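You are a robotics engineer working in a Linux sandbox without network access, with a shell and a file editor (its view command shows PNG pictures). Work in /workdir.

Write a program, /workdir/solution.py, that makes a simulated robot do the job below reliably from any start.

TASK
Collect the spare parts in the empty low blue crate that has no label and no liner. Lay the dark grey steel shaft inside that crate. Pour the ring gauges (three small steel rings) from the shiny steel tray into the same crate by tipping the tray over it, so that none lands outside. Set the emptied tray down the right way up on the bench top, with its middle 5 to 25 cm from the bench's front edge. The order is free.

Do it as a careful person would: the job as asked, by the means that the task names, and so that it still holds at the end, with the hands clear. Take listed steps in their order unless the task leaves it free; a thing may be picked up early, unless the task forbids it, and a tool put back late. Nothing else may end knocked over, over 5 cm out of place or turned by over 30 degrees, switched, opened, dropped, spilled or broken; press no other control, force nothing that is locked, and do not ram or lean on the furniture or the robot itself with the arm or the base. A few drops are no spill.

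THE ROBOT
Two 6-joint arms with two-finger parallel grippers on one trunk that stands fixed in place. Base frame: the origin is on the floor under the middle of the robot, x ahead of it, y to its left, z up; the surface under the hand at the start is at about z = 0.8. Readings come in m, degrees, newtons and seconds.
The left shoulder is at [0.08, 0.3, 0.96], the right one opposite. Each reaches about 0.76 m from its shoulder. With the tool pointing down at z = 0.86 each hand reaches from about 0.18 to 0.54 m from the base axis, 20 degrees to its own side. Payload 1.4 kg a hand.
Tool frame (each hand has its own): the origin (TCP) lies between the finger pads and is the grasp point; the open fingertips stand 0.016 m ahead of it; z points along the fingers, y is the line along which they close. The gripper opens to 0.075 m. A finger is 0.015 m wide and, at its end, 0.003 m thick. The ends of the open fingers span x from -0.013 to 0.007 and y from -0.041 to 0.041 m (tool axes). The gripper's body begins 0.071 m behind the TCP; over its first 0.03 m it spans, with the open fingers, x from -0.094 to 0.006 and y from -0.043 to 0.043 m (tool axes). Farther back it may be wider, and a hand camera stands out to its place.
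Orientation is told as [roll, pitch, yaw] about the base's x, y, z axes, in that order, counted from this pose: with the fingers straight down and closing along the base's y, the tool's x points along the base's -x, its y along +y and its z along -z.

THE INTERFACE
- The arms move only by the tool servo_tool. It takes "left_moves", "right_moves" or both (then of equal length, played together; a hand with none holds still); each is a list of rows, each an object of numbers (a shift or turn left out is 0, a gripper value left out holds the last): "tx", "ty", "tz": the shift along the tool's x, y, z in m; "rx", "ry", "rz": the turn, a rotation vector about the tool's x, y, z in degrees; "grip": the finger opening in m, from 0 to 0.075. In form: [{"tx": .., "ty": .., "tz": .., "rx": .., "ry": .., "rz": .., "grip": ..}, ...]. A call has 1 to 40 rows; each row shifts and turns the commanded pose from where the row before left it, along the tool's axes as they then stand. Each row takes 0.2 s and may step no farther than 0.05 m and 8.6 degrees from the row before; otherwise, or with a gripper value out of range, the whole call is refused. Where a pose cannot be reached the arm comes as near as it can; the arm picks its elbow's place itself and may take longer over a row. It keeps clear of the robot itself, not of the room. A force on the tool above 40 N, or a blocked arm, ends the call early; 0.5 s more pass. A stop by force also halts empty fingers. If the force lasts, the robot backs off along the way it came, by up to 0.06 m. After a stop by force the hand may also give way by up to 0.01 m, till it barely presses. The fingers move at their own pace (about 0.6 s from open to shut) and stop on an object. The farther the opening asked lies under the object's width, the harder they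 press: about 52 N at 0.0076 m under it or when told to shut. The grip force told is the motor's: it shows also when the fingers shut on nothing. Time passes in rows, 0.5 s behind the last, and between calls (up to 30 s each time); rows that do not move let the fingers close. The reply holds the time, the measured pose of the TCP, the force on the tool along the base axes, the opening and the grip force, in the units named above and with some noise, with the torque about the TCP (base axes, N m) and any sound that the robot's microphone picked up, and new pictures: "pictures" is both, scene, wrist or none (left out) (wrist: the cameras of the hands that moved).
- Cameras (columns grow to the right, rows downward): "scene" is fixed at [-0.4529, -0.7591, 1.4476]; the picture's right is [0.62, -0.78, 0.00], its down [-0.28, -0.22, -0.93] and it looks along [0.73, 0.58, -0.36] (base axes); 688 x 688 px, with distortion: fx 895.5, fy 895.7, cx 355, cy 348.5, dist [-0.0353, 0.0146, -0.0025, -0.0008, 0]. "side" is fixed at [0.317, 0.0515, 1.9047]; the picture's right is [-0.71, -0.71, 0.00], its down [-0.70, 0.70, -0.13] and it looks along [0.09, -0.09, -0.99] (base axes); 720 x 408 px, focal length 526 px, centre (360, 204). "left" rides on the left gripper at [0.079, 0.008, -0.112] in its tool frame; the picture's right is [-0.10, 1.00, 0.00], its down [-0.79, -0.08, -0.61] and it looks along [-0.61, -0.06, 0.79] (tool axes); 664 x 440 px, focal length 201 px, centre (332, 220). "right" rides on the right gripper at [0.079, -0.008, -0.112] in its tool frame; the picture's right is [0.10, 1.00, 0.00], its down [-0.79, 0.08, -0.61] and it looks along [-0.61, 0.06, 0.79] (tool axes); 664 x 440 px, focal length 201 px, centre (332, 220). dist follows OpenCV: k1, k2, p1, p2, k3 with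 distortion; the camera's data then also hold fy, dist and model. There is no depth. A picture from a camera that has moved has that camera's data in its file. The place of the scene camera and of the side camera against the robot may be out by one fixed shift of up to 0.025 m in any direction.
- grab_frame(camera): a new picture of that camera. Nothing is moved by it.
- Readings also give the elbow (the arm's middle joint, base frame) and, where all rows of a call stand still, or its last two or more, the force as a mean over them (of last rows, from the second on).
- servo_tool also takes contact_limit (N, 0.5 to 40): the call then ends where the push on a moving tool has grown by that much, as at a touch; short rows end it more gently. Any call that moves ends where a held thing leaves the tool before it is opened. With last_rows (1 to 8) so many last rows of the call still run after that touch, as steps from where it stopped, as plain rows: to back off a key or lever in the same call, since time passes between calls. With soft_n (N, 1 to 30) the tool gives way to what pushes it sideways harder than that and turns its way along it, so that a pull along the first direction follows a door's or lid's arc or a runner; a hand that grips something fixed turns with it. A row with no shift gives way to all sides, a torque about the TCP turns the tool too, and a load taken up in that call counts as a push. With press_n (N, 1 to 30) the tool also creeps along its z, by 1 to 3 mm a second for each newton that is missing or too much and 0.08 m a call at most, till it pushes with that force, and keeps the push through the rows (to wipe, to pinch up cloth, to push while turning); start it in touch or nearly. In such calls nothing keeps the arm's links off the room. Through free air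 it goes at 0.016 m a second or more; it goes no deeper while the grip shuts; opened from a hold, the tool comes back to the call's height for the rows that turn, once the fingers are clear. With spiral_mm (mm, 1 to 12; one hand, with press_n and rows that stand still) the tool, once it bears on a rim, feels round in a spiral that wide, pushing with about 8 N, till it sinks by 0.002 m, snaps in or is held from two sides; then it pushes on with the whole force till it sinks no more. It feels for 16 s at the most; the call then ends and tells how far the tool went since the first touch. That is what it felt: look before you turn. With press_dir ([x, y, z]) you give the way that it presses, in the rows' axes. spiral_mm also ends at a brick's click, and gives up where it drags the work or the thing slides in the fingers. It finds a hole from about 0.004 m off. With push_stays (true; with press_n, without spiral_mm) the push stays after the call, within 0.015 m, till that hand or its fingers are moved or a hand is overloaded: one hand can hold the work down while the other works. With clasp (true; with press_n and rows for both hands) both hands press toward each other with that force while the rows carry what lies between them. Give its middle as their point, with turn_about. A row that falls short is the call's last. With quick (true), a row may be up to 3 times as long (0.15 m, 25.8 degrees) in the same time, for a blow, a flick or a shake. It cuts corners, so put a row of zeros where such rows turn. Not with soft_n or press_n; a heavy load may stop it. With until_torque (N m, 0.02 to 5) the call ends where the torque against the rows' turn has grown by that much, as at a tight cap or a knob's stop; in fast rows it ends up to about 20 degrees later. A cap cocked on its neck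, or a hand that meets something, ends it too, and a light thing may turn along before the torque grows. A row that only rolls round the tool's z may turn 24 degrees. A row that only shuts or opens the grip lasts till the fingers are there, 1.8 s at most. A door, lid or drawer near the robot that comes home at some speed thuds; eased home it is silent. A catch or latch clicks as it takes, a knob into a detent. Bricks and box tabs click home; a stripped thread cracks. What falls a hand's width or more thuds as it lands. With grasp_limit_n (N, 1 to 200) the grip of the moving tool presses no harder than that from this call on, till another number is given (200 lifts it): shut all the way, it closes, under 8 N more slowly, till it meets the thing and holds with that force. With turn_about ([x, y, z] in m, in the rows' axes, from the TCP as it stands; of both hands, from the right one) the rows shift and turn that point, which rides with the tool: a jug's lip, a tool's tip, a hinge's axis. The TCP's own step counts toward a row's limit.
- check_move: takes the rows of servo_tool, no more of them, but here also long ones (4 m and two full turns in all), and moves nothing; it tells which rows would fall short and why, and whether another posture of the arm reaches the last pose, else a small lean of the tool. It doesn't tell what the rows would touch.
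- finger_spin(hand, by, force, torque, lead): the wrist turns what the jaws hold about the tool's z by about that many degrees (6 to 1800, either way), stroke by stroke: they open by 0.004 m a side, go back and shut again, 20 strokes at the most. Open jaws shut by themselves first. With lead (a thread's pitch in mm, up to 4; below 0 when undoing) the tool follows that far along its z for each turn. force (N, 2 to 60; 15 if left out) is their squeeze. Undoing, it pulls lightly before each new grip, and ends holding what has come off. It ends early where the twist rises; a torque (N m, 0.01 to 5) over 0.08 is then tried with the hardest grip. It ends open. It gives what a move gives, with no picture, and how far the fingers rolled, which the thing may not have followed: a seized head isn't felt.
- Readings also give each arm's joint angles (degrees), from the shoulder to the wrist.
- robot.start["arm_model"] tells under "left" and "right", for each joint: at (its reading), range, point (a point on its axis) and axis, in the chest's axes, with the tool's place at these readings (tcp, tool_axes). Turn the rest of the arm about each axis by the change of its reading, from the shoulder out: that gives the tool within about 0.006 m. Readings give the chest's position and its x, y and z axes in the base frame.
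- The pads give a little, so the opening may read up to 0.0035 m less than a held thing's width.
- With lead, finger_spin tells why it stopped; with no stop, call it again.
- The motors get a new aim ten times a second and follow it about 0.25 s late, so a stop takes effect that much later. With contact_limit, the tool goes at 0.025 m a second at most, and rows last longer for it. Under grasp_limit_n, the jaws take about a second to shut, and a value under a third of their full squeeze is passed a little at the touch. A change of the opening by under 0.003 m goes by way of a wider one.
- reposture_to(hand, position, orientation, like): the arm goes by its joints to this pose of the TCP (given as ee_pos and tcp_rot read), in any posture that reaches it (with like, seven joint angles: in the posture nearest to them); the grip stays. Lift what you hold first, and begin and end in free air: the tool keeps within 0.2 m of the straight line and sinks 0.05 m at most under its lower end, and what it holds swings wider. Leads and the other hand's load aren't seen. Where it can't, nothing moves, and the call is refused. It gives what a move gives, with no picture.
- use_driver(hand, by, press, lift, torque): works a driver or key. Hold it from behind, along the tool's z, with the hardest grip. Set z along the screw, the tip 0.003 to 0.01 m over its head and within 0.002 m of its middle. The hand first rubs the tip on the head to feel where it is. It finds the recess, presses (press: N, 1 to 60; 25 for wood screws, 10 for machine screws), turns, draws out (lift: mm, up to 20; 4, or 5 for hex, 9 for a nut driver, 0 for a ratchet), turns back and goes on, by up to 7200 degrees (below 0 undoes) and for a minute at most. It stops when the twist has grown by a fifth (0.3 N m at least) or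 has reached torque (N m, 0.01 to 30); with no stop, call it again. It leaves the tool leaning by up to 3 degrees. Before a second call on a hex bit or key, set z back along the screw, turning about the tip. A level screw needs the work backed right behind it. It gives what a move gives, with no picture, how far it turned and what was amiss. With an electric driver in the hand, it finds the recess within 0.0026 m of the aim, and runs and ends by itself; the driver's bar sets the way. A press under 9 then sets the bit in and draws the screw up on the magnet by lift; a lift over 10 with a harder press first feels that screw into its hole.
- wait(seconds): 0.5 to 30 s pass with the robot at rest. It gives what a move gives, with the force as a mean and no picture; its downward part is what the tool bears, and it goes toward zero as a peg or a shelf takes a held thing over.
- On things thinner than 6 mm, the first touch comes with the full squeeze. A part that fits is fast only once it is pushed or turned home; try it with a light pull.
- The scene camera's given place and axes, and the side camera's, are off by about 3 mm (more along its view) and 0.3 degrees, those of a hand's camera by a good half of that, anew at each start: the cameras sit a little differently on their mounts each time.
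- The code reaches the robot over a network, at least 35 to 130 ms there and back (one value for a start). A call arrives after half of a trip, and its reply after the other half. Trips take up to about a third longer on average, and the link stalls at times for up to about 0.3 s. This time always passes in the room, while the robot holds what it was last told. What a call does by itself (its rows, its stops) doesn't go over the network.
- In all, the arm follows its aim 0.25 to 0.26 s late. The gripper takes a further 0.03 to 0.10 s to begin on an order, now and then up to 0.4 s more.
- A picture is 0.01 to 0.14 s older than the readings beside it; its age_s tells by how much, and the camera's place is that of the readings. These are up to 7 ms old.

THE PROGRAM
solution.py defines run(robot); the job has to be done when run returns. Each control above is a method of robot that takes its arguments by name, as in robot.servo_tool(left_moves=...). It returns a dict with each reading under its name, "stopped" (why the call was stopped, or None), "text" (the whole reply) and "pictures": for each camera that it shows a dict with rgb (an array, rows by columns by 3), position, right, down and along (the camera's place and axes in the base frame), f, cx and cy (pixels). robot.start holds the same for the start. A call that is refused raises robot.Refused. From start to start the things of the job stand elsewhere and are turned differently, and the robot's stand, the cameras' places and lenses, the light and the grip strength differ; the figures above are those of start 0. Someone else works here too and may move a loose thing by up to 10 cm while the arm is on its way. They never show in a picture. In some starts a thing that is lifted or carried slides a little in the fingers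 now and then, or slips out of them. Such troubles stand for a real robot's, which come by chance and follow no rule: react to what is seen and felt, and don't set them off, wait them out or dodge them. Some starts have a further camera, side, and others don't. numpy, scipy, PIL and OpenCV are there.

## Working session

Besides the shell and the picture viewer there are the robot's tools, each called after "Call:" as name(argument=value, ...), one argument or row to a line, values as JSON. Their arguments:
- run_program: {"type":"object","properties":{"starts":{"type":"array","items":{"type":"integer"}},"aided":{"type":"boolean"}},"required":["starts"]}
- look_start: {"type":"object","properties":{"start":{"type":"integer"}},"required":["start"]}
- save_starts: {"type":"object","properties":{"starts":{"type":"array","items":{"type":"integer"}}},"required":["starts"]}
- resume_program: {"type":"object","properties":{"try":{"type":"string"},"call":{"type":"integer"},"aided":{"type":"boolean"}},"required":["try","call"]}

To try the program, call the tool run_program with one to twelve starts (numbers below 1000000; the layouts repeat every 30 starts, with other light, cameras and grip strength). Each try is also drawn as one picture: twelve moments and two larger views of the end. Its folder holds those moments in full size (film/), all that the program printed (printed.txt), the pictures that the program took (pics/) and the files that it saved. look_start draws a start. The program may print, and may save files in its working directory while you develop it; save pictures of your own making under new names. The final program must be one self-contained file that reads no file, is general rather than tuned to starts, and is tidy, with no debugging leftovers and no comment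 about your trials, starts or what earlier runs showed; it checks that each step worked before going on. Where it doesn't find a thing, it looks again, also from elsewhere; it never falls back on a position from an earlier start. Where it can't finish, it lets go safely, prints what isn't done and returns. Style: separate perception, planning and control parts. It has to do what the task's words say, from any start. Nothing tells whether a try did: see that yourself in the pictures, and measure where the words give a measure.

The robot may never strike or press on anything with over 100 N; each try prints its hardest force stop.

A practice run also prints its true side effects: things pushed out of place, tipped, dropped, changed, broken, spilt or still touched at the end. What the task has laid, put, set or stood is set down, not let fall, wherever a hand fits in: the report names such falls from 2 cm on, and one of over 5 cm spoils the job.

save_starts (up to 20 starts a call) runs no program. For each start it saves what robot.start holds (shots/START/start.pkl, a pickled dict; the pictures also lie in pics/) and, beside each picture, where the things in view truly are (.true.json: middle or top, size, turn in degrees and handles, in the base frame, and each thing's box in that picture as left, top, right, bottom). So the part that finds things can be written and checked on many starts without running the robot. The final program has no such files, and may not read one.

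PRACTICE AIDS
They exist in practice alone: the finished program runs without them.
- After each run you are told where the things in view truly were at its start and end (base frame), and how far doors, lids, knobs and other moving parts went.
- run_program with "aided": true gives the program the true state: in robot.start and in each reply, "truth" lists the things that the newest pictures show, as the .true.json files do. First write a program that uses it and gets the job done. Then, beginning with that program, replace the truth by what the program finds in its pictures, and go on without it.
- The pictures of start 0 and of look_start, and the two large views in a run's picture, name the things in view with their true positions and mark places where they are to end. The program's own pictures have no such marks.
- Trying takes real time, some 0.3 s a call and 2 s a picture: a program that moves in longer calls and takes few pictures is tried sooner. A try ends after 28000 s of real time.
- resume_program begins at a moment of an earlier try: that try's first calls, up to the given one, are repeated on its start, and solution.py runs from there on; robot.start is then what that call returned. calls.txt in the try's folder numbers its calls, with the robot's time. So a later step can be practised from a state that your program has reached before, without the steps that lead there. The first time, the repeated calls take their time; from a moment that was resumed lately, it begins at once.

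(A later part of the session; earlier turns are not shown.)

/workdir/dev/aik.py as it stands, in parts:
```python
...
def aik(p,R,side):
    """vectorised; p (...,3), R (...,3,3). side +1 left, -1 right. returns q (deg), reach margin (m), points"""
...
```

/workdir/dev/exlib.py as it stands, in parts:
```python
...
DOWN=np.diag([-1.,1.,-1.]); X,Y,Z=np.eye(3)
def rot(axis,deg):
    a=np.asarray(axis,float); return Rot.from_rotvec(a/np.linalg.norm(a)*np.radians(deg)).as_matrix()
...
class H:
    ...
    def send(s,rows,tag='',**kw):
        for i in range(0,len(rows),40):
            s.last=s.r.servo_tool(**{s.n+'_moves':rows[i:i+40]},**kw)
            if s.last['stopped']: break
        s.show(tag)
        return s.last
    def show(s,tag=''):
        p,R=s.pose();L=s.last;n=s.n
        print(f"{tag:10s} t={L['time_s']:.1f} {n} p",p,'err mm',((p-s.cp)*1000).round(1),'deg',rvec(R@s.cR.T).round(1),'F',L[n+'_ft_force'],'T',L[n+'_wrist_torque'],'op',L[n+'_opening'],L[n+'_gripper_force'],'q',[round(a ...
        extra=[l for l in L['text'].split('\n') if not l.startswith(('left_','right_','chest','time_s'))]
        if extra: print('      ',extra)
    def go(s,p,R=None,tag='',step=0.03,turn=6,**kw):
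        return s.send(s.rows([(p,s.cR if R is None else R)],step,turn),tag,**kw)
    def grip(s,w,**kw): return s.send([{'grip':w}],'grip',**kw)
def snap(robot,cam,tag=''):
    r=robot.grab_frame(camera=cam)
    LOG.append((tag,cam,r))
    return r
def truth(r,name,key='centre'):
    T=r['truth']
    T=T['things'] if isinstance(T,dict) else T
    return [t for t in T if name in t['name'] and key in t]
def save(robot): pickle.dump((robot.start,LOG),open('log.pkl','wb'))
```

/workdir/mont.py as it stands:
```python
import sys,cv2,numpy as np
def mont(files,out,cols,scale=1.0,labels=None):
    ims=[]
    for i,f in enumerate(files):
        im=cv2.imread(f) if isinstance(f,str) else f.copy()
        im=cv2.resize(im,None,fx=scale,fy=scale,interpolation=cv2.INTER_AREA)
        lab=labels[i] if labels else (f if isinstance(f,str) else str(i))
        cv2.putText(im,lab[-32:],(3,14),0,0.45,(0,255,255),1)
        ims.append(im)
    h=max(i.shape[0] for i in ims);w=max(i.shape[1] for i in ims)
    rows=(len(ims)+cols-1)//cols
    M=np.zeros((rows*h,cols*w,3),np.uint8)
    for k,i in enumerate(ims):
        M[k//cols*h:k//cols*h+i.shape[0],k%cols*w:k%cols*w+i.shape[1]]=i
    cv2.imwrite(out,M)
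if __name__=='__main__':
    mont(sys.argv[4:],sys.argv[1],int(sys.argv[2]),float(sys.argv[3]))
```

View /workdir/v/a.png

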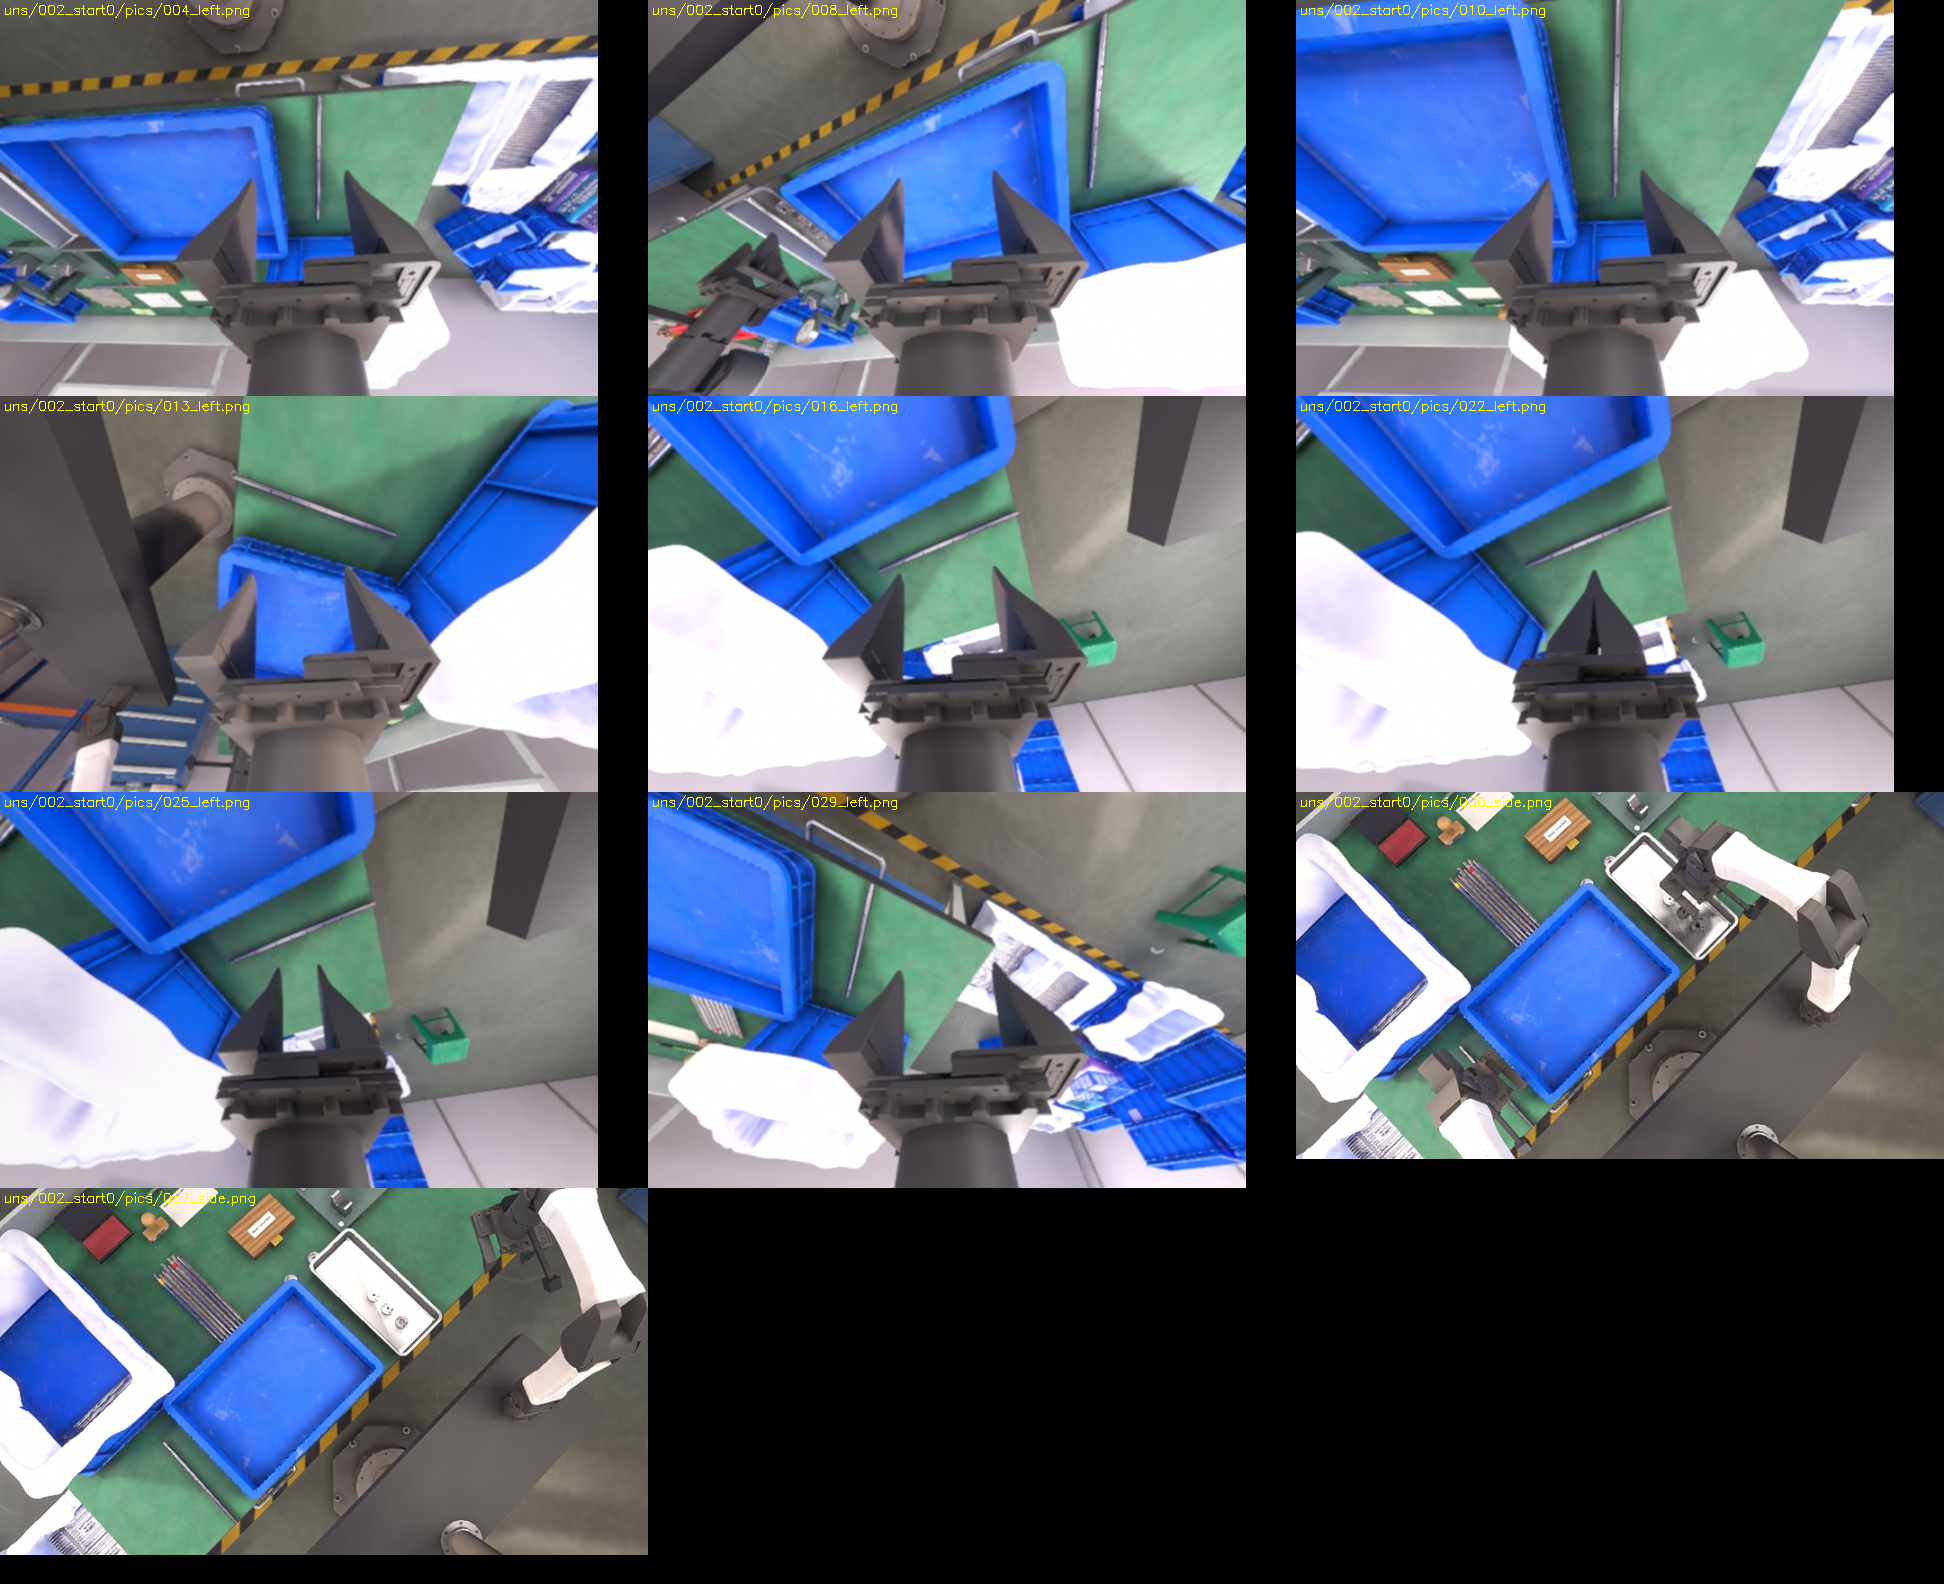

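View /workdir/v/b.png

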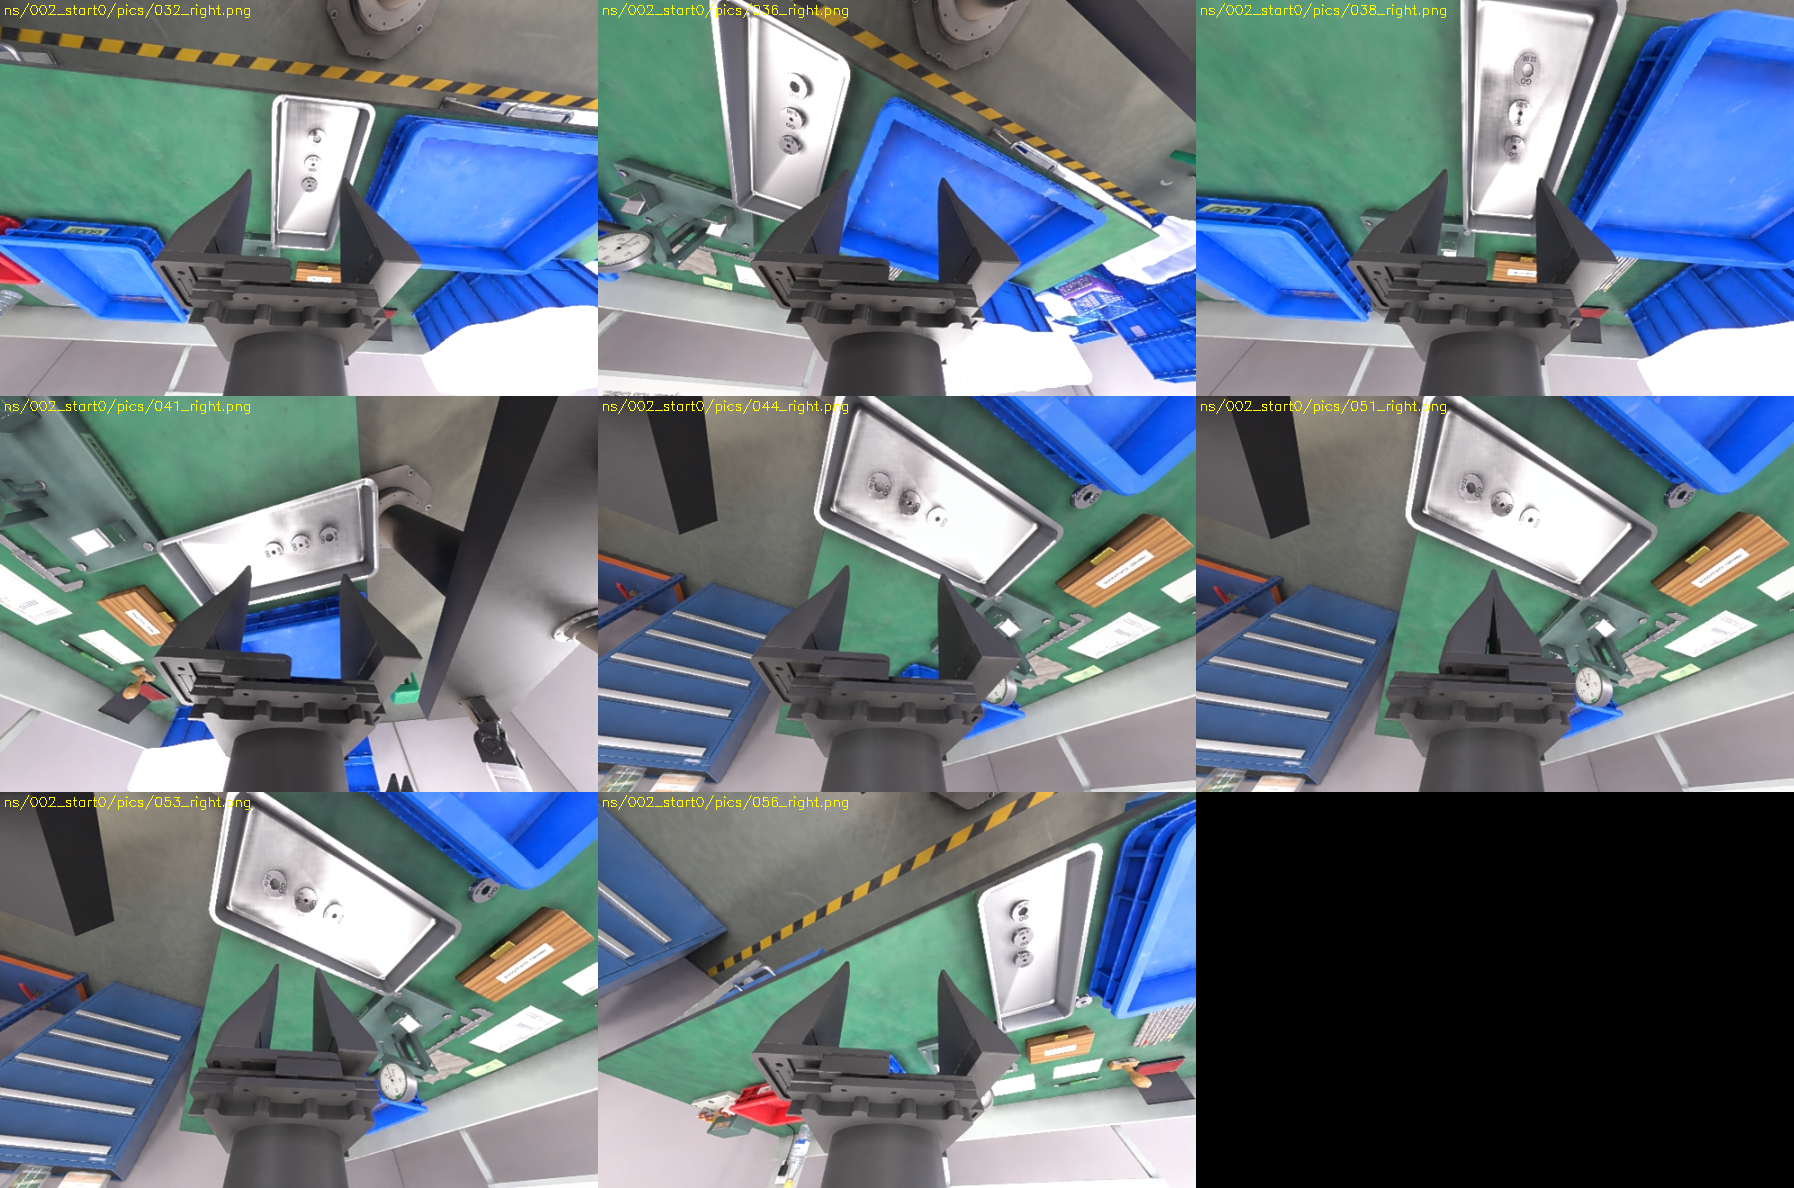

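```bash
cd /workdir/dev; cat > e2.py <<'E'
def tr(robot,tag,cam='side'):
    r=snap(robot,cam,tag)
    for t in r['truth']:
        if ('tray' in t['name'] or t['name'][:2] in('12','5 ','6 ')): print('        ',t['name'],t.get('centre'),'yaw',t.get('yaw'),'tilt',t.get('tilt'),t.get('foot_top_z'))
def run(robot):
    R=H(robot,'right')
    t=truth(robot.start,'tray')[0];c=np.array(t['centre'])
    g=np.array([c[0]-0.012,c[1]-0.06,0.825])
    R.go([0.40,-0.3,0.91],DOWN,'up')
    R.grip(0.04)
    R.go(g+[0,0,0.06],DOWN,'pre')
    snap(robot,'right','pre')
    R.go(g,DOWN,'down',step=0.01)
    snap(robot,'right','down')
    R.grip(0.0)
    tr(robot,'gripped','right')
    R.go(g+[0,0,0.02],DOWN,'lift',step=0.005)
    tr(robot,'lift1','right')
    R.go(g+[0,0,0.10],DOWN,'lift',step=0.01)
    tr(robot,'lift2','right')
    tr(robot,'lift2','scene')
    R.send([{}]*10,'still')
    tr(robot,'lift3','side')
    save(robot)
E
cat exlib.py e2.py > ../solution.py; sed -i "s/('left_','right_','chest','time_s')/('left_','right_','chest','time_s','left joints','right joints')/" exlib.py ../solution.py
```

```text
(no output)
```

Call:
run_program(
  starts=[1],
  aided=true,
)

```text
start 1: the program ran to its end; ended at 14 s after 15 calls; force stops 0; side effects: wash tray is still touched; picture: runs/003_start1/film.png
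truly, at the start (base frame, m): dark steel shaft middle [0.488, 0.395, 0.805], turned -168.0 degrees; empty low crate top [0.475, 0.0, 0.814], turned 0.0 degrees; steel wash tray middle [0.47, -0.32, 0.822], turned 0.0 degrees; empty low crate middle [0.475, 0.0, 0.837], turned 0.0 degrees; 12 mm GO ring gauge middle [0.378, -0.32, 0.809], turned -90.0 degrees; 6 mm GO ring gauge middle [0.47, -0.32, 0.809], turned -90.0 degrees; 5 mm GO ring gauge middle [0.424, -0.32, 0.809], turned -90.0 degrees; front of the inspection bench top [0.465, -0.55, 0.8], turned -90.0 degrees; 8 mm GO ring gauge middle [0.635, -0.285, 0.805], turned -103.0 degrees; 10 mm GO ring gauge middle [0.635, -0.205, 0.805], turned -78.0 degrees; dial needle middle [0.664, -0.48, 0.931], turned to -0.1 degrees (shut 0.0, open 576.0); dial plunger middle [0.675, -0.48, 0.874], slid to -0.0 (shut 0.0, open 0.008); dial arm middle [0.688, -0.484, 0.925], turned to -0.0 degrees (shut 0.0, open 100.0); lid of the gauge case middle [0.779, -0.25, 0.824], turned to -0.0 degrees (shut 0.0, open 105.0); wooden gauge case middle [0.78, -0.25, 0.81], turned -90.0 degrees; steel shaft middle [0.751, -0.056, 0.805], turned -180.0 degrees
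truly, at the end (base frame, m): dark steel shaft middle [0.488, 0.395, 0.805], turned -168.0 degrees; empty low crate top [0.475, 0.0, 0.814], turned 0.0 degrees; steel wash tray middle [0.47, -0.319, 0.889], turned -2.0 degrees; empty low crate middle [0.475, 0.0, 0.837], turned 0.0 degrees; 12 mm GO ring gauge middle [0.378, -0.317, 0.879], turned -92.0 degrees; 6 mm GO ring gauge middle [0.47, -0.32, 0.876], turned -92.0 degrees; 5 mm GO ring gauge middle [0.424, -0.318, 0.877], turned -92.0 degrees; front of the inspection bench top [0.465, -0.55, 0.8], turned -90.0 degrees; 8 mm GO ring gauge middle [0.635, -0.285, 0.805], turned -103.0 degrees; dial plunger middle [0.675, -0.48, 0.874], slid to -0.0 (shut 0.0, open 0.008); dial arm middle [0.688, -0.484, 0.925], turned to -0.0 degrees (shut 0.0, open 100.0); 10 mm GO ring gauge middle [0.635, -0.205, 0.805], turned -78.0 degrees; lid of the gauge case middle [0.779, -0.25, 0.824], turned to -0.0 degrees (shut 0.0, open 105.0); wooden gauge case middle [0.78, -0.25, 0.81], turned -90.0 degrees; sliding jaw of the caliper middle [0.875, -0.404, 0.805], slid to 0.02 (shut 0.0, open 0.13)
truly, parts that move: dial needle turns from 0 (shut) to 576 (open) degrees: -0.1 at the start, -0.1 to -0.1 on the way, -0.1 at the end; dial plunger slides from 0 (shut) to 8 (open) mm: -0 at the start, -0 to -0 on the way, -0 at the end; dial arm turns from 0 (shut) to 100 (open) degrees: -0 at the start, -0 to -0 on the way, -0 at the end; lid of the gauge case turns from 0 (shut) to 105 (open) degrees: -0 at the start, -0 to -0 on the way, -0 at the end; sliding jaw of the caliper slides from 0 (shut) to 130 (open) mm: 20 at the start, 20 to 20 on the way, 20 at the end
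-0.4  7.6] deg [ 0.1 -0.8 -0.1] F [0.9, 0.2, 2.0] T [0.02, 0.02, -0.03] op 0.0399 0.0 q [-10, 45, 0, 75, 59, 90, -10] 
grip       t=6.6 right p [ 0.4621 -0.3823  0.8321] err mm [ 4.1 -2.3  7.1] deg [-0.1 -1.   1.2] F [2.8, -1.0, 2.6] T [0.32, -0.11, 0.2] op 0.0026 58.1 q [-10, 45, 0, 75, 59, 90, -12] 
         steel wash tray [0.47, -0.318, 0.822] yaw 0.0 tilt 0 [0.8, 0.845]
         12 mm GO ring gauge [0.378, -0.317, 0.809] yaw -90.0 tilt 0 [0.804, 0.814]
         6 mm GO ring gauge [0.47, -0.318, 0.809] yaw -90.0 tilt 0 [0.804, 0.814]
         5 mm GO ring gauge [0.424, -0.317, 0.809] yaw -90.0 tilt 0 [0.804, 0.814]
lift       t=8.2 right p [ 0.4596 -0.3797  0.8353] err mm [ 1.6  0.3 -9.7] deg [ 0.3 -0.3  1. ] F [-8.7, 1.0, -5.5] T [-0.12, -0.28, 0.18] op 0.0025 58.7 q [-10, 45, 0, 75, 60, 90, -11] 
         steel wash tray [0.469, -0.316, 0.824] yaw -1.0 tilt 1 [0.8, 0.848]
         12 mm GO ring gauge [0.378, -0.315, 0.811] yaw -91.0 tilt 1 [0.806, 0.816]
         6 mm GO ring gauge [0.47, -0.316, 0.811] yaw -91.0 tilt 1 [0.805, 0.816]
         5 mm GO ring gauge [0.424, -0.316, 0.811] yaw -91.0 tilt 1 [0.806, 0.816]
lift       t=10.7 right p [ 0.4595 -0.3827  0.903 ] err mm [  1.5  -2.7 -22. ] deg [-0.5  1.4  0. ] F [1.0, -0.2, -7.1] T [-0.23, -0.12, 0.02] op 0.0025 57.8 q [-10, 44, 0, 61, 76, 91, -10] 
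         steel wash tray [0.47, -0.319, 0.889] yaw -2.0 tilt 3 [0.859, 0.919]
         12 mm GO ring gauge [0.378, -0.317, 0.878] yaw -92.0 tilt 3 [0.872, 0.885]
         6 mm GO ring gauge [0.47, -0.32, 0.875] yaw -92.0 tilt 3 [0.869, 0.881]
         5 mm GO ring gauge [0.424, -0.318, 0.877] yaw -92.0 tilt 3 [0.871, 0.883]
         steel wash tray [0.47, -0.319, 0.889] yaw -2.0 tilt 3 [0.859, 0.919]
         12 mm GO ring gauge [0.378, -0.317, 0.878] yaw -92.0 tilt 3 [0.872, 0.885]
         6 mm GO ring gauge [0.47, -0.32, 0.875] yaw -92.0 tilt 3 [0.869, 0.881]
         5 mm GO ring gauge [0.424, -0.318, 0.877] yaw -92.0 tilt 3 [0.871, 0.883]
still      t=13.6 right p [ 0.4596 -0.3827  0.9031] err mm [  1.6  -2.7 -21.9] deg [-0.6  1.3  0. ] F [1.1, -0.7, -6.2] T [-0.26, -0.09, 0.04] op 0.0025 58.0 q [-10, 44, 0, 61, 76, 91, -10] 
         steel wash tray [0.47, -0.319, 0.889] yaw -2.0 tilt 3 [0.859, 0.919]
         12 mm GO ring gauge [0.378, -0.317, 0.879] yaw -92.0 tilt 3 [0.872, 0.885]
         6 mm GO ring gauge [0.47, -0.32, 0.876] yaw -92.0 tilt 3 [0.869, 0.882]
         5 mm GO ring gauge [0.424, -0.318, 0.877] yaw -92.0 tilt 3 [0.871, 0.883]
```

```bash
cd /workdir; head -5 runs/003_start1/printed.txt; python3 mont.py v/a.png 3 0.9 $(ls runs/003_start1/pics/*.png | grep -v /000_)
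```

```text
up         t=0.9 right p [ 0.3989 -0.3006  0.9071] err mm [-1.1 -0.6 -2.9] deg [ 0.3  0.8 -0.1] F [-2.0, -0.3, -1.9] T [0.01, -0.05, 0.0] op 0.0749 0.1 q [0, 27, 0, 88, 66, 90, 0] 
grip       t=1.9 right p [ 0.3992 -0.3006  0.9071] err mm [-0.8 -0.6 -2.9] deg [ 0.3  0.7 -0.1] F [1.0, -0.7, 0.3] T [0.02, -0.03, 0.01] op 0.0399 0.2 q [0, 27, 0, 88, 66, 90, 0] 
pre        t=3.3 right p [ 0.4619 -0.3798  0.888 ] err mm [3.9 0.2 3. ] deg [ 0.1 -0.5 -0.1] F [-10.1, 2.3, -1.3] T [-0.02, -0.04, -0.06] op 0.0399 0.0 q [-10, 43, 0, 66, 70, 90, -10] 
down       t=5.5 right p [ 0.4612 -0.3804  0.8326] err mm [ 3.2 -0.4  7.6] deg [ 0.1 -0.8 -0.1] F [0.9, 0.2, 2.0] T [0.02, 0.02, -0.03] op 0.0399 0.0 q [-10, 45, 0, 75, 59, 90, -10] 
grip       t=6.6 right p [ 0.4621 -0.3823  0.8321] err mm [ 4.1 -2.3  7.1] deg [-0.1 -1.   1.2] F [2.8, -1.0, 2.6] T [0.32, -0.11, 0.2] op 0.0026 58.1 q [-10, 45, 0, 75, 59, 90, -12] 
```

View /workdir/v/a.png

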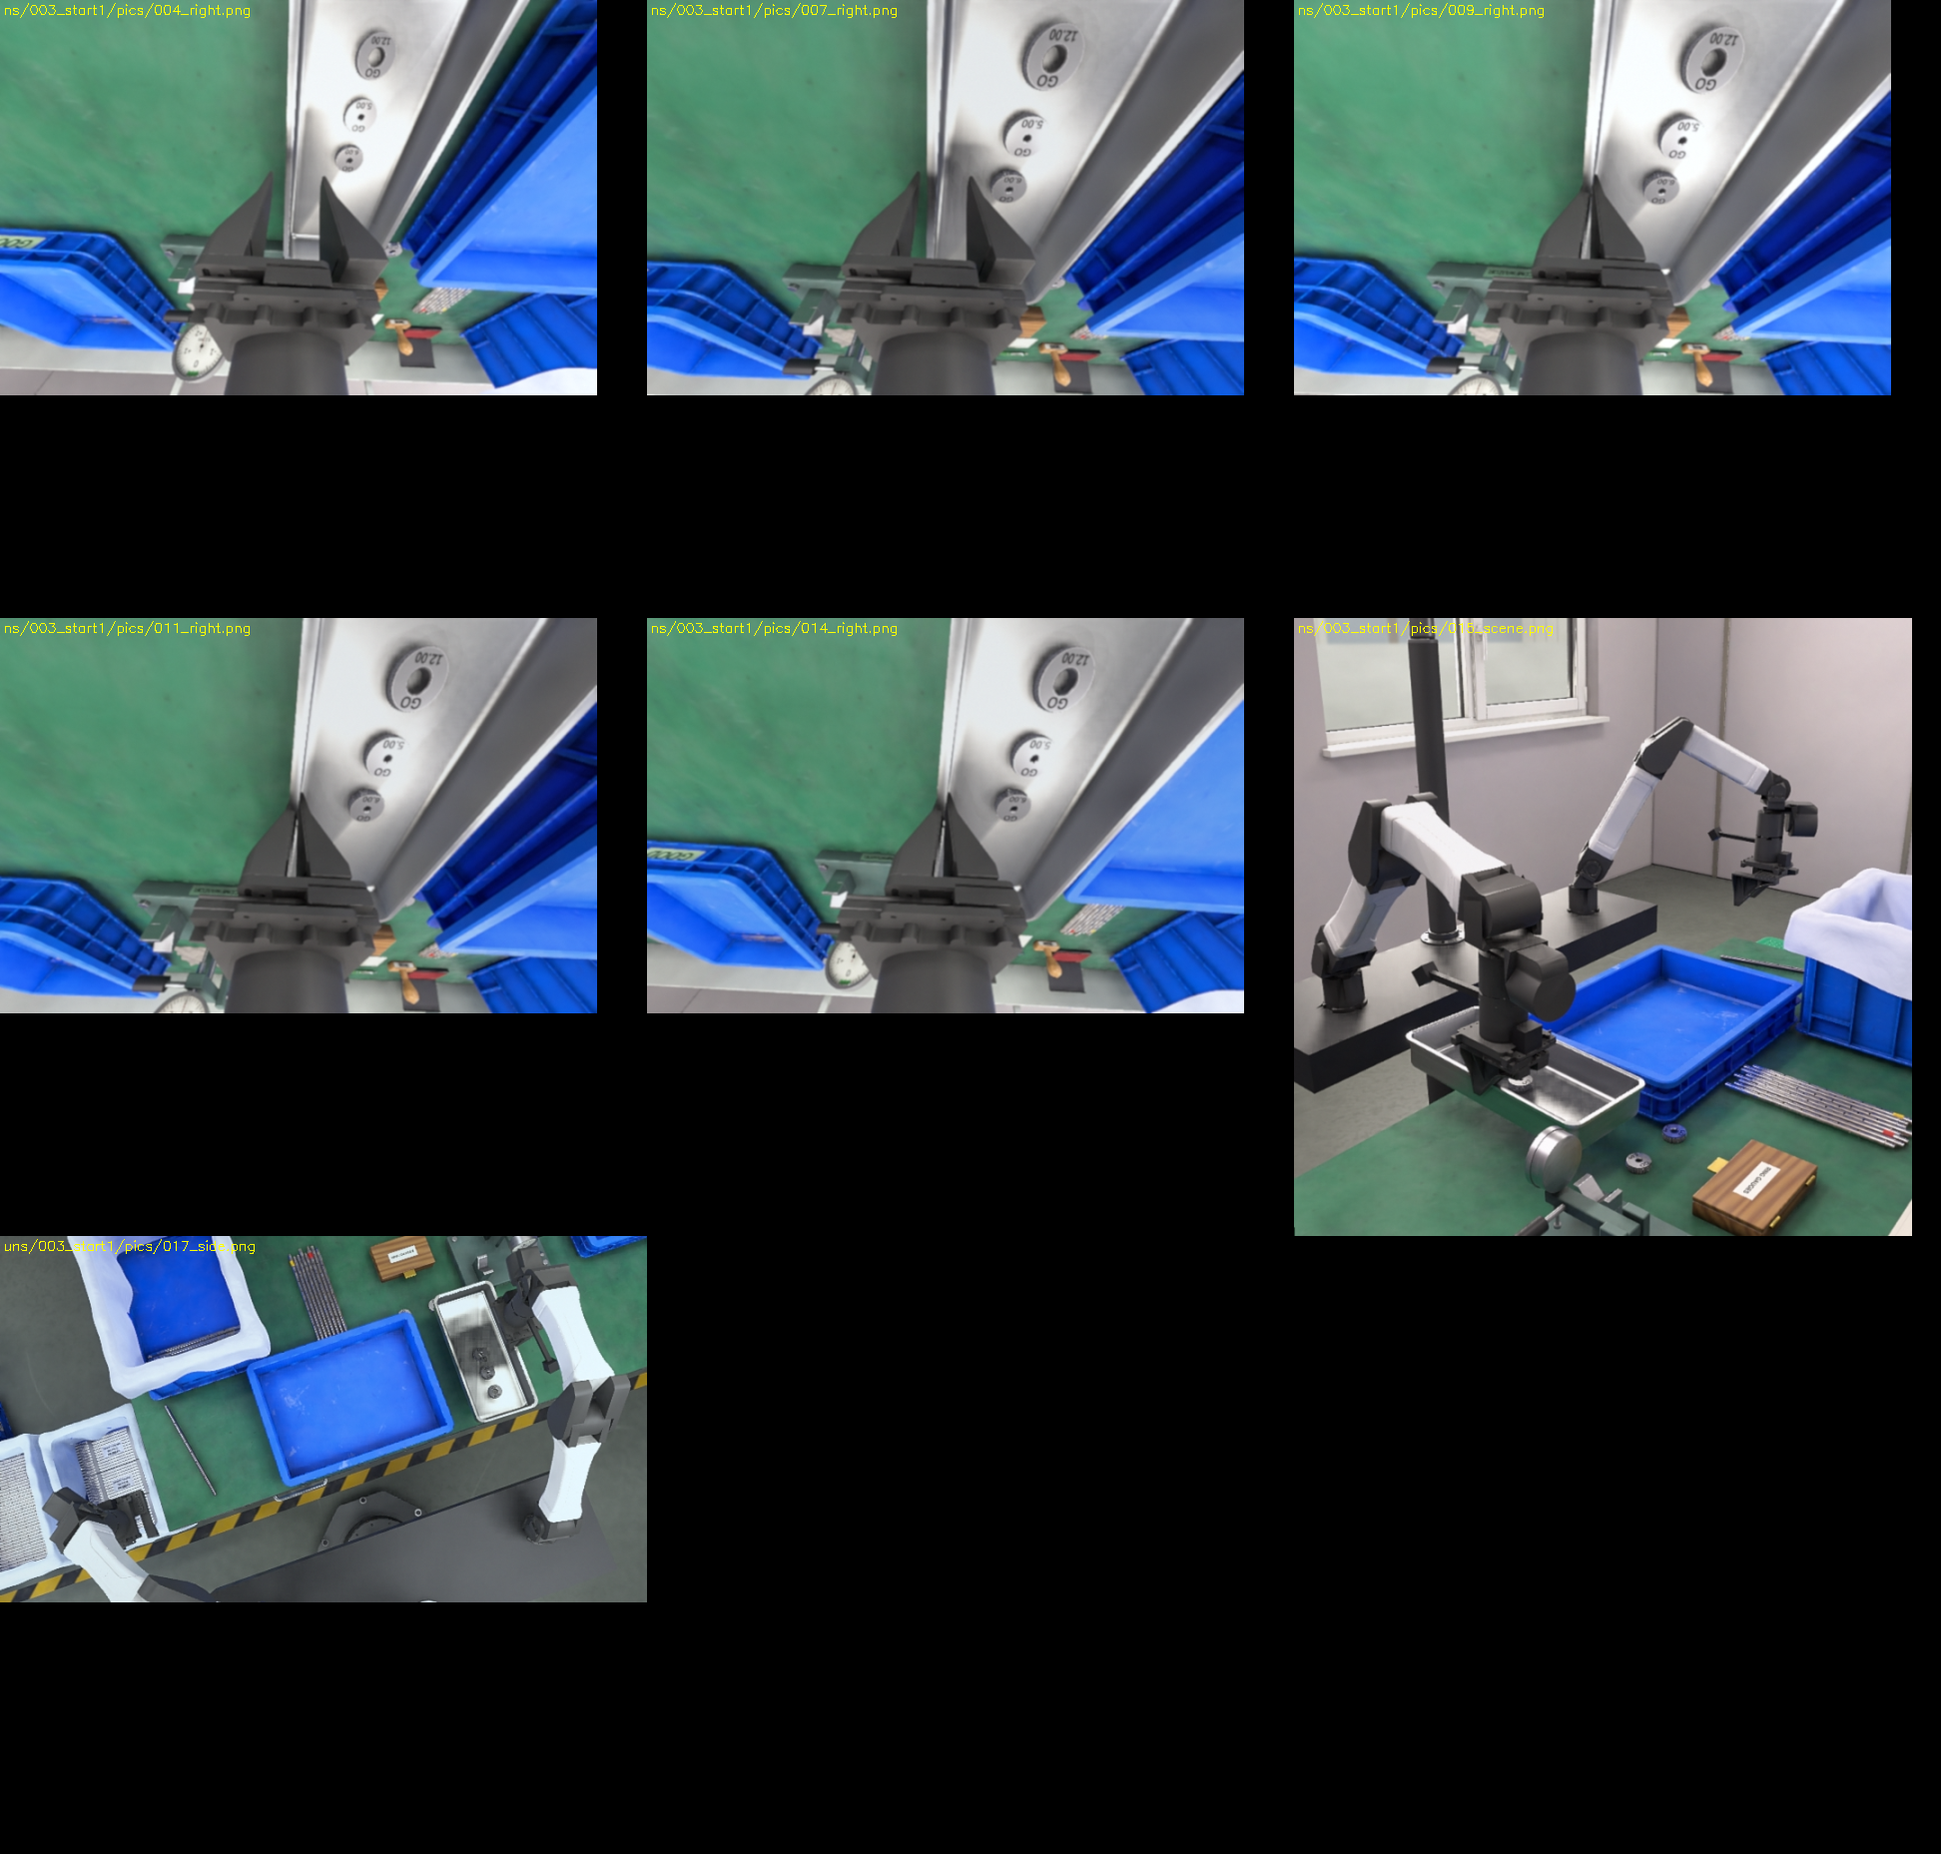

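```bash
cd /workdir/dev; cat > t3.py <<'E'
from aik import *
np.set_printoptions(precision=3,suppress=True,linewidth=170)
def pose(phi,az,t,L,g,gp=0):
    d=rot(Z,phi)@X; sx=np.sign(round(d[0],3)); sy=np.sign(round(d[1],3))
    lip=np.array([sx*.147 if sx else -0.046,sy*.06,.045])
    Rt=rot(np.cross(Z,rot(Z,az)@X),t)@rot(Z,az-phi)
    return np.array(L)+Rt@(g-lip),Rt@rot(Y,-gp)@DOWN
g=np.array([-.008,-.062,.031])
for t,z in((0,.95),(20,.94),(40,.92),(60,.9),(80,.9),(90,.9),(100,.9),(110,.91),(115,.93),(120,.96),(125,1.0),(130,1.03)):
    p,R=pose(180,-140,t,[.47,.05,z] if t>30 else [.40,-.0,z],g); q,m,_,_=aik(p,R,-1); print(t,p,q.round(),round(m,3))
E
python3 t3.py
```

```text
0 [0.546 0.042 0.936] [35. 71. 14. 96. 90. -5.] -0.139
20 [0.544 0.04  0.974] [35. 64. 14. 82. 88. -5.] -0.072
40 [0.598 0.077 0.999] [34. 64. 14. 62. 86. -4.] -0.058
60 [0.572 0.055 1.013] [33. 39. 64. 18. 84. -3.] 0.048
80 [0.539 0.027 1.034] [ 32.  21. 103. -24.  82.  -1.] 0.148
90 [0.521 0.012 1.039] [ 32.  18. 117. -44.  82.  -0.] 0.195
100 [ 0.502 -0.004  1.039] [ 31.  18. 128. -66.  81.   2.] 0.235
110 [ 0.484 -0.02   1.045] [ 30.  22. 135. -87.  81.   3.] 0.264
115 [ 0.475 -0.027  1.062] [ 30.  21. 137. -94.  81.   4.] 0.271
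120 [ 0.466 -0.034  1.087] [ 30.  20. 138. -98.  81.   5.] 0.275
125 [ 0.458 -0.041  1.122] [  29.   16.  138. -100.   81.    6.] 0.274
130 [ 0.45  -0.048  1.145] [  29.   15.  138. -103.   82.    7.] 0.274
```

```bash
cd /workdir/dev; cat > e3.py <<'E'
def tr(robot,tag,cam='side'):
    r=snap(robot,cam,tag)
    for t in r['truth']:
        if ('tray' in t['name'] or t['name'][:2] in('12','5 ','6 ')): print('        ',t['name'],t.get('centre'),'yaw',t.get('yaw'),'tilt',t.get('tilt'),t.get('foot_top_z'))
def pose(phi,az,t,L,g,gp=0):
    d=rot(Z,phi)@X; sx=np.sign(round(d[0],3)); sy=np.sign(round(d[1],3))
    lip=np.array([sx*.147 if sx else -0.046,sy*.06,.045])
    Rt=rot(np.cross(Z,rot(Z,az)@X),t)@rot(Z,az-phi)
    return np.array(L)+Rt@(g-lip),Rt@rot(Y,-gp)@DOWN
def run(robot):
    R=H(robot,'right'); R.cp=np.array([.458,-.38,.925]);R.cR=DOWN
    g=np.array([-.008,-.062,.031])
    R.go([.43,-.37,.96],DOWN,'up',step=.01)
    p,Q=pose(180,-140,15,[.47,.05,.9],g)
    R.go([.46,-.10,.98],Q,'over',step=.015,turn=3)
    tr(robot,'over','right')
    for t,L in((30,[.39,-.03,.93]),(45,[.42,0,.92]),(60,[.47,.05,.92]),(80,[.5,.08,.92]),(90,[.52,.1,.92]),(95,[.52,.1,.92]),(100,[.52,.1,.92]),(105,[.52,.1,.92]),(110,[.52,.1,.92]),(115,[.53,.11,.93]),(120,[.54,.12,.96])):
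        p,Q=pose(180,-140,t,L,g)
        R.go(p,Q,f't{t}',step=.015,turn=3)
        tr(robot,f't{t}','right')
        if t in(60,100,120): tr(robot,f't{t}','scene')
    save(robot)
E
cat exlib.py e3.py > ../solution.py
```

```text
(no output)
```

Call:
resume_program(
  try="003_start1",
  call=15,
  aided=true,
)

```text
start 1: the program ran to its end; ended at 34 s after 28 calls; force stops 0; side effects: none; picture: runs/004_start1/film.png
truly, at the start (base frame, m): dark steel shaft middle [0.488, 0.395, 0.805], turned -168.0 degrees; empty low crate top [0.475, 0.0, 0.814], turned 0.0 degrees; steel wash tray middle [0.47, -0.32, 0.822], turned 0.0 degrees; empty low crate middle [0.475, 0.0, 0.837], turned 0.0 degrees; 12 mm GO ring gauge middle [0.378, -0.32, 0.809], turned -90.0 degrees; 6 mm GO ring gauge middle [0.47, -0.32, 0.809], turned -90.0 degrees; 5 mm GO ring gauge middle [0.424, -0.32, 0.809], turned -90.0 degrees; front of the inspection bench top [0.465, -0.55, 0.8], turned -90.0 degrees; 8 mm GO ring gauge middle [0.635, -0.285, 0.805], turned -103.0 degrees; 10 mm GO ring gauge middle [0.635, -0.205, 0.805], turned -78.0 degrees; dial needle middle [0.664, -0.48, 0.931], turned to -0.1 degrees (shut 0.0, open 576.0); dial plunger middle [0.675, -0.48, 0.874], slid to -0.0 (shut 0.0, open 0.008); dial arm middle [0.688, -0.484, 0.925], turned to -0.0 degrees (shut 0.0, open 100.0); lid of the gauge case middle [0.779, -0.25, 0.824], turned to -0.0 degrees (shut 0.0, open 105.0); wooden gauge case middle [0.78, -0.25, 0.81], turned -90.0 degrees; steel shaft middle [0.751, -0.056, 0.805], turned -180.0 degrees
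truly, at the end (base frame, m): dark steel shaft middle [0.488, 0.395, 0.805], turned -168.0 degrees; empty low crate top [0.475, 0.0, 0.814], turned 0.0 degrees; steel wash tray middle [0.45, -0.371, 0.822], turned -2.0 degrees; empty low crate middle [0.475, 0.0, 0.837], turned 0.0 degrees; 12 mm GO ring gauge middle [0.359, -0.323, 0.809], turned -92.0 degrees; 6 mm GO ring gauge middle [0.449, -0.326, 0.809], turned -92.0 degrees; 5 mm GO ring gauge middle [0.403, -0.325, 0.809], turned -92.0 degrees; front of the inspection bench top [0.465, -0.55, 0.8], turned -90.0 degrees; dial needle middle [0.664, -0.48, 0.931], turned to -0.1 degrees (shut 0.0, open 576.0); dial arm middle [0.688, -0.484, 0.925], turned to -0.0 degrees (shut 0.0, open 100.0); 8 mm GO ring gauge middle [0.635, -0.285, 0.805], turned -103.0 degrees; dial plunger middle [0.675, -0.48, 0.874], slid to -0.0 (shut 0.0, open 0.008); 10 mm GO ring gauge middle [0.635, -0.205, 0.805], turned -78.0 degrees; lid of the gauge case middle [0.779, -0.25, 0.824], turned to -0.0 degrees (shut 0.0, open 105.0); wooden gauge case middle [0.78, -0.25, 0.81], turned -90.0 degrees; sliding jaw of the caliper middle [0.875, -0.404, 0.805], slid to 0.02 (shut 0.0, open 0.13)
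truly, parts that move: dial needle turns from 0 (shut) to 576 (open) degrees: -0.1 at the start, -0.1 to -0.1 on the way, -0.1 at the end; dial plunger slides from 0 (shut) to 8 (open) mm: -0 at the start, -0 to -0 on the way, -0 at the end; dial arm turns from 0 (shut) to 100 (open) degrees: -0 at the start, -0 to -0 on the way, -0 at the end; lid of the gauge case turns from 0 (shut) to 105 (open) degrees: -0 at the start, -0 to -0 on the way, -0 at the end; sliding jaw of the caliper slides from 0 (shut) to 130 (open) mm: 20 at the start, 20 to 20 on the way, 20 at the end
0 tilt 0 [0.804, 0.814]
         5 mm GO ring gauge [0.403, -0.325, 0.809] yaw -92.0 tilt 0 [0.804, 0.814]
t105       t=29.9 right p [ 0.6009 -0.3151  0.9848] err mm [  58.2 -353.2  -73.1] deg [ -5.9  14.9 -39.3] F [5.0, -1.1, 0.4] T [-0.08, 0.11, 0.05] op 0.0 44.8 q [-2, 22, 0, 125, -56, 87, 0] 
         steel wash tray [0.45, -0.371, 0.822] yaw -2.0 tilt 0 [0.8, 0.845]
         12 mm GO ring gauge [0.359, -0.323, 0.809] yaw -92.0 tilt 0 [0.804, 0.814]
         6 mm GO ring gauge [0.449, -0.326, 0.809] yaw -92.0 tilt 0 [0.804, 0.814]
         5 mm GO ring gauge [0.403, -0.325, 0.809] yaw -92.0 tilt 0 [0.804, 0.814]
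t110       t=31.0 right p [ 0.5892 -0.3154  0.9946] err mm [  55.7 -345.8  -60.8] deg [ -5.7  13.9 -39.3] F [1.0, 0.5, 2.5] T [-0.03, 0.09, -0.04] op 0.0 44.1 q [-3, 22, 0, 130, -67, 87, 0] 
         steel wash tray [0.45, -0.371, 0.822] yaw -2.0 tilt 0 [0.8, 0.845]
         12 mm GO ring gauge [0.359, -0.323, 0.809] yaw -92.0 tilt 0 [0.804, 0.814]
         6 mm GO ring gauge [0.449, -0.326, 0.809] yaw -92.0 tilt 0 [0.804, 0.814]
         5 mm GO ring gauge [0.403, -0.325, 0.809] yaw -92.0 tilt 0 [0.804, 0.814]
t115       t=32.2 right p [ 0.592  -0.315   0.9999] err mm [  57.4 -347.9  -62. ] deg [ -5.7  14.1 -39.4] F [1.3, 0.1, 3.7] T [-0.02, 0.15, -0.07] op 0.0 44.5 q [-3, 25, 0, 130, -76, 87, 0] 
         steel wash tray [0.45, -0.371, 0.822] yaw -2.0 tilt 0 [0.8, 0.845]
         12 mm GO ring gauge [0.359, -0.323, 0.809] yaw -92.0 tilt 0 [0.804, 0.814]
         6 mm GO ring gauge [0.449, -0.326, 0.809] yaw -92.0 tilt 0 [0.804, 0.814]
         5 mm GO ring gauge [0.403, -0.325, 0.809] yaw -92.0 tilt 0 [0.804, 0.814]
t120       t=33.3 right p [ 0.5997 -0.3136  1.018 ] err mm [  63.8 -349.2  -69.4] deg [ -5.9  14.7 -39.3] F [-5.6, 1.1, 1.4] T [-0.03, 0.1, 0.04] op 0.0 44.6 q [-2, 26, 0, 128, -79, 87, 0] 
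         steel wash tray [0.45, -0.371, 0.822] yaw -2.0 tilt 0 [0.8, 0.845]
         12 mm GO ring gauge [0.359, -0.323, 0.809] yaw -92.0 tilt 0 [0.804, 0.814]
         6 mm GO ring gauge [0.449, -0.326, 0.809] yaw -92.0 tilt 0 [0.804, 0.814]
         5 mm GO ring gauge [0.403, -0.325, 0.809] yaw -92.0 tilt 0 [0.804, 0.814]
         steel wash tray [0.45, -0.371, 0.822] yaw -2.0 tilt 0 [0.8, 0.845]
         12 mm GO ring gauge [0.359, -0.323, 0.809] yaw -92.0 tilt 0 [0.804, 0.814]
         6 mm GO ring gauge [0.449, -0.326, 0.809] yaw -92.0 tilt 0 [0.804, 0.814]
         5 mm GO ring gauge [0.403, -0.325, 0.809] yaw -92.0 tilt 0 [0.804, 0.814]
```

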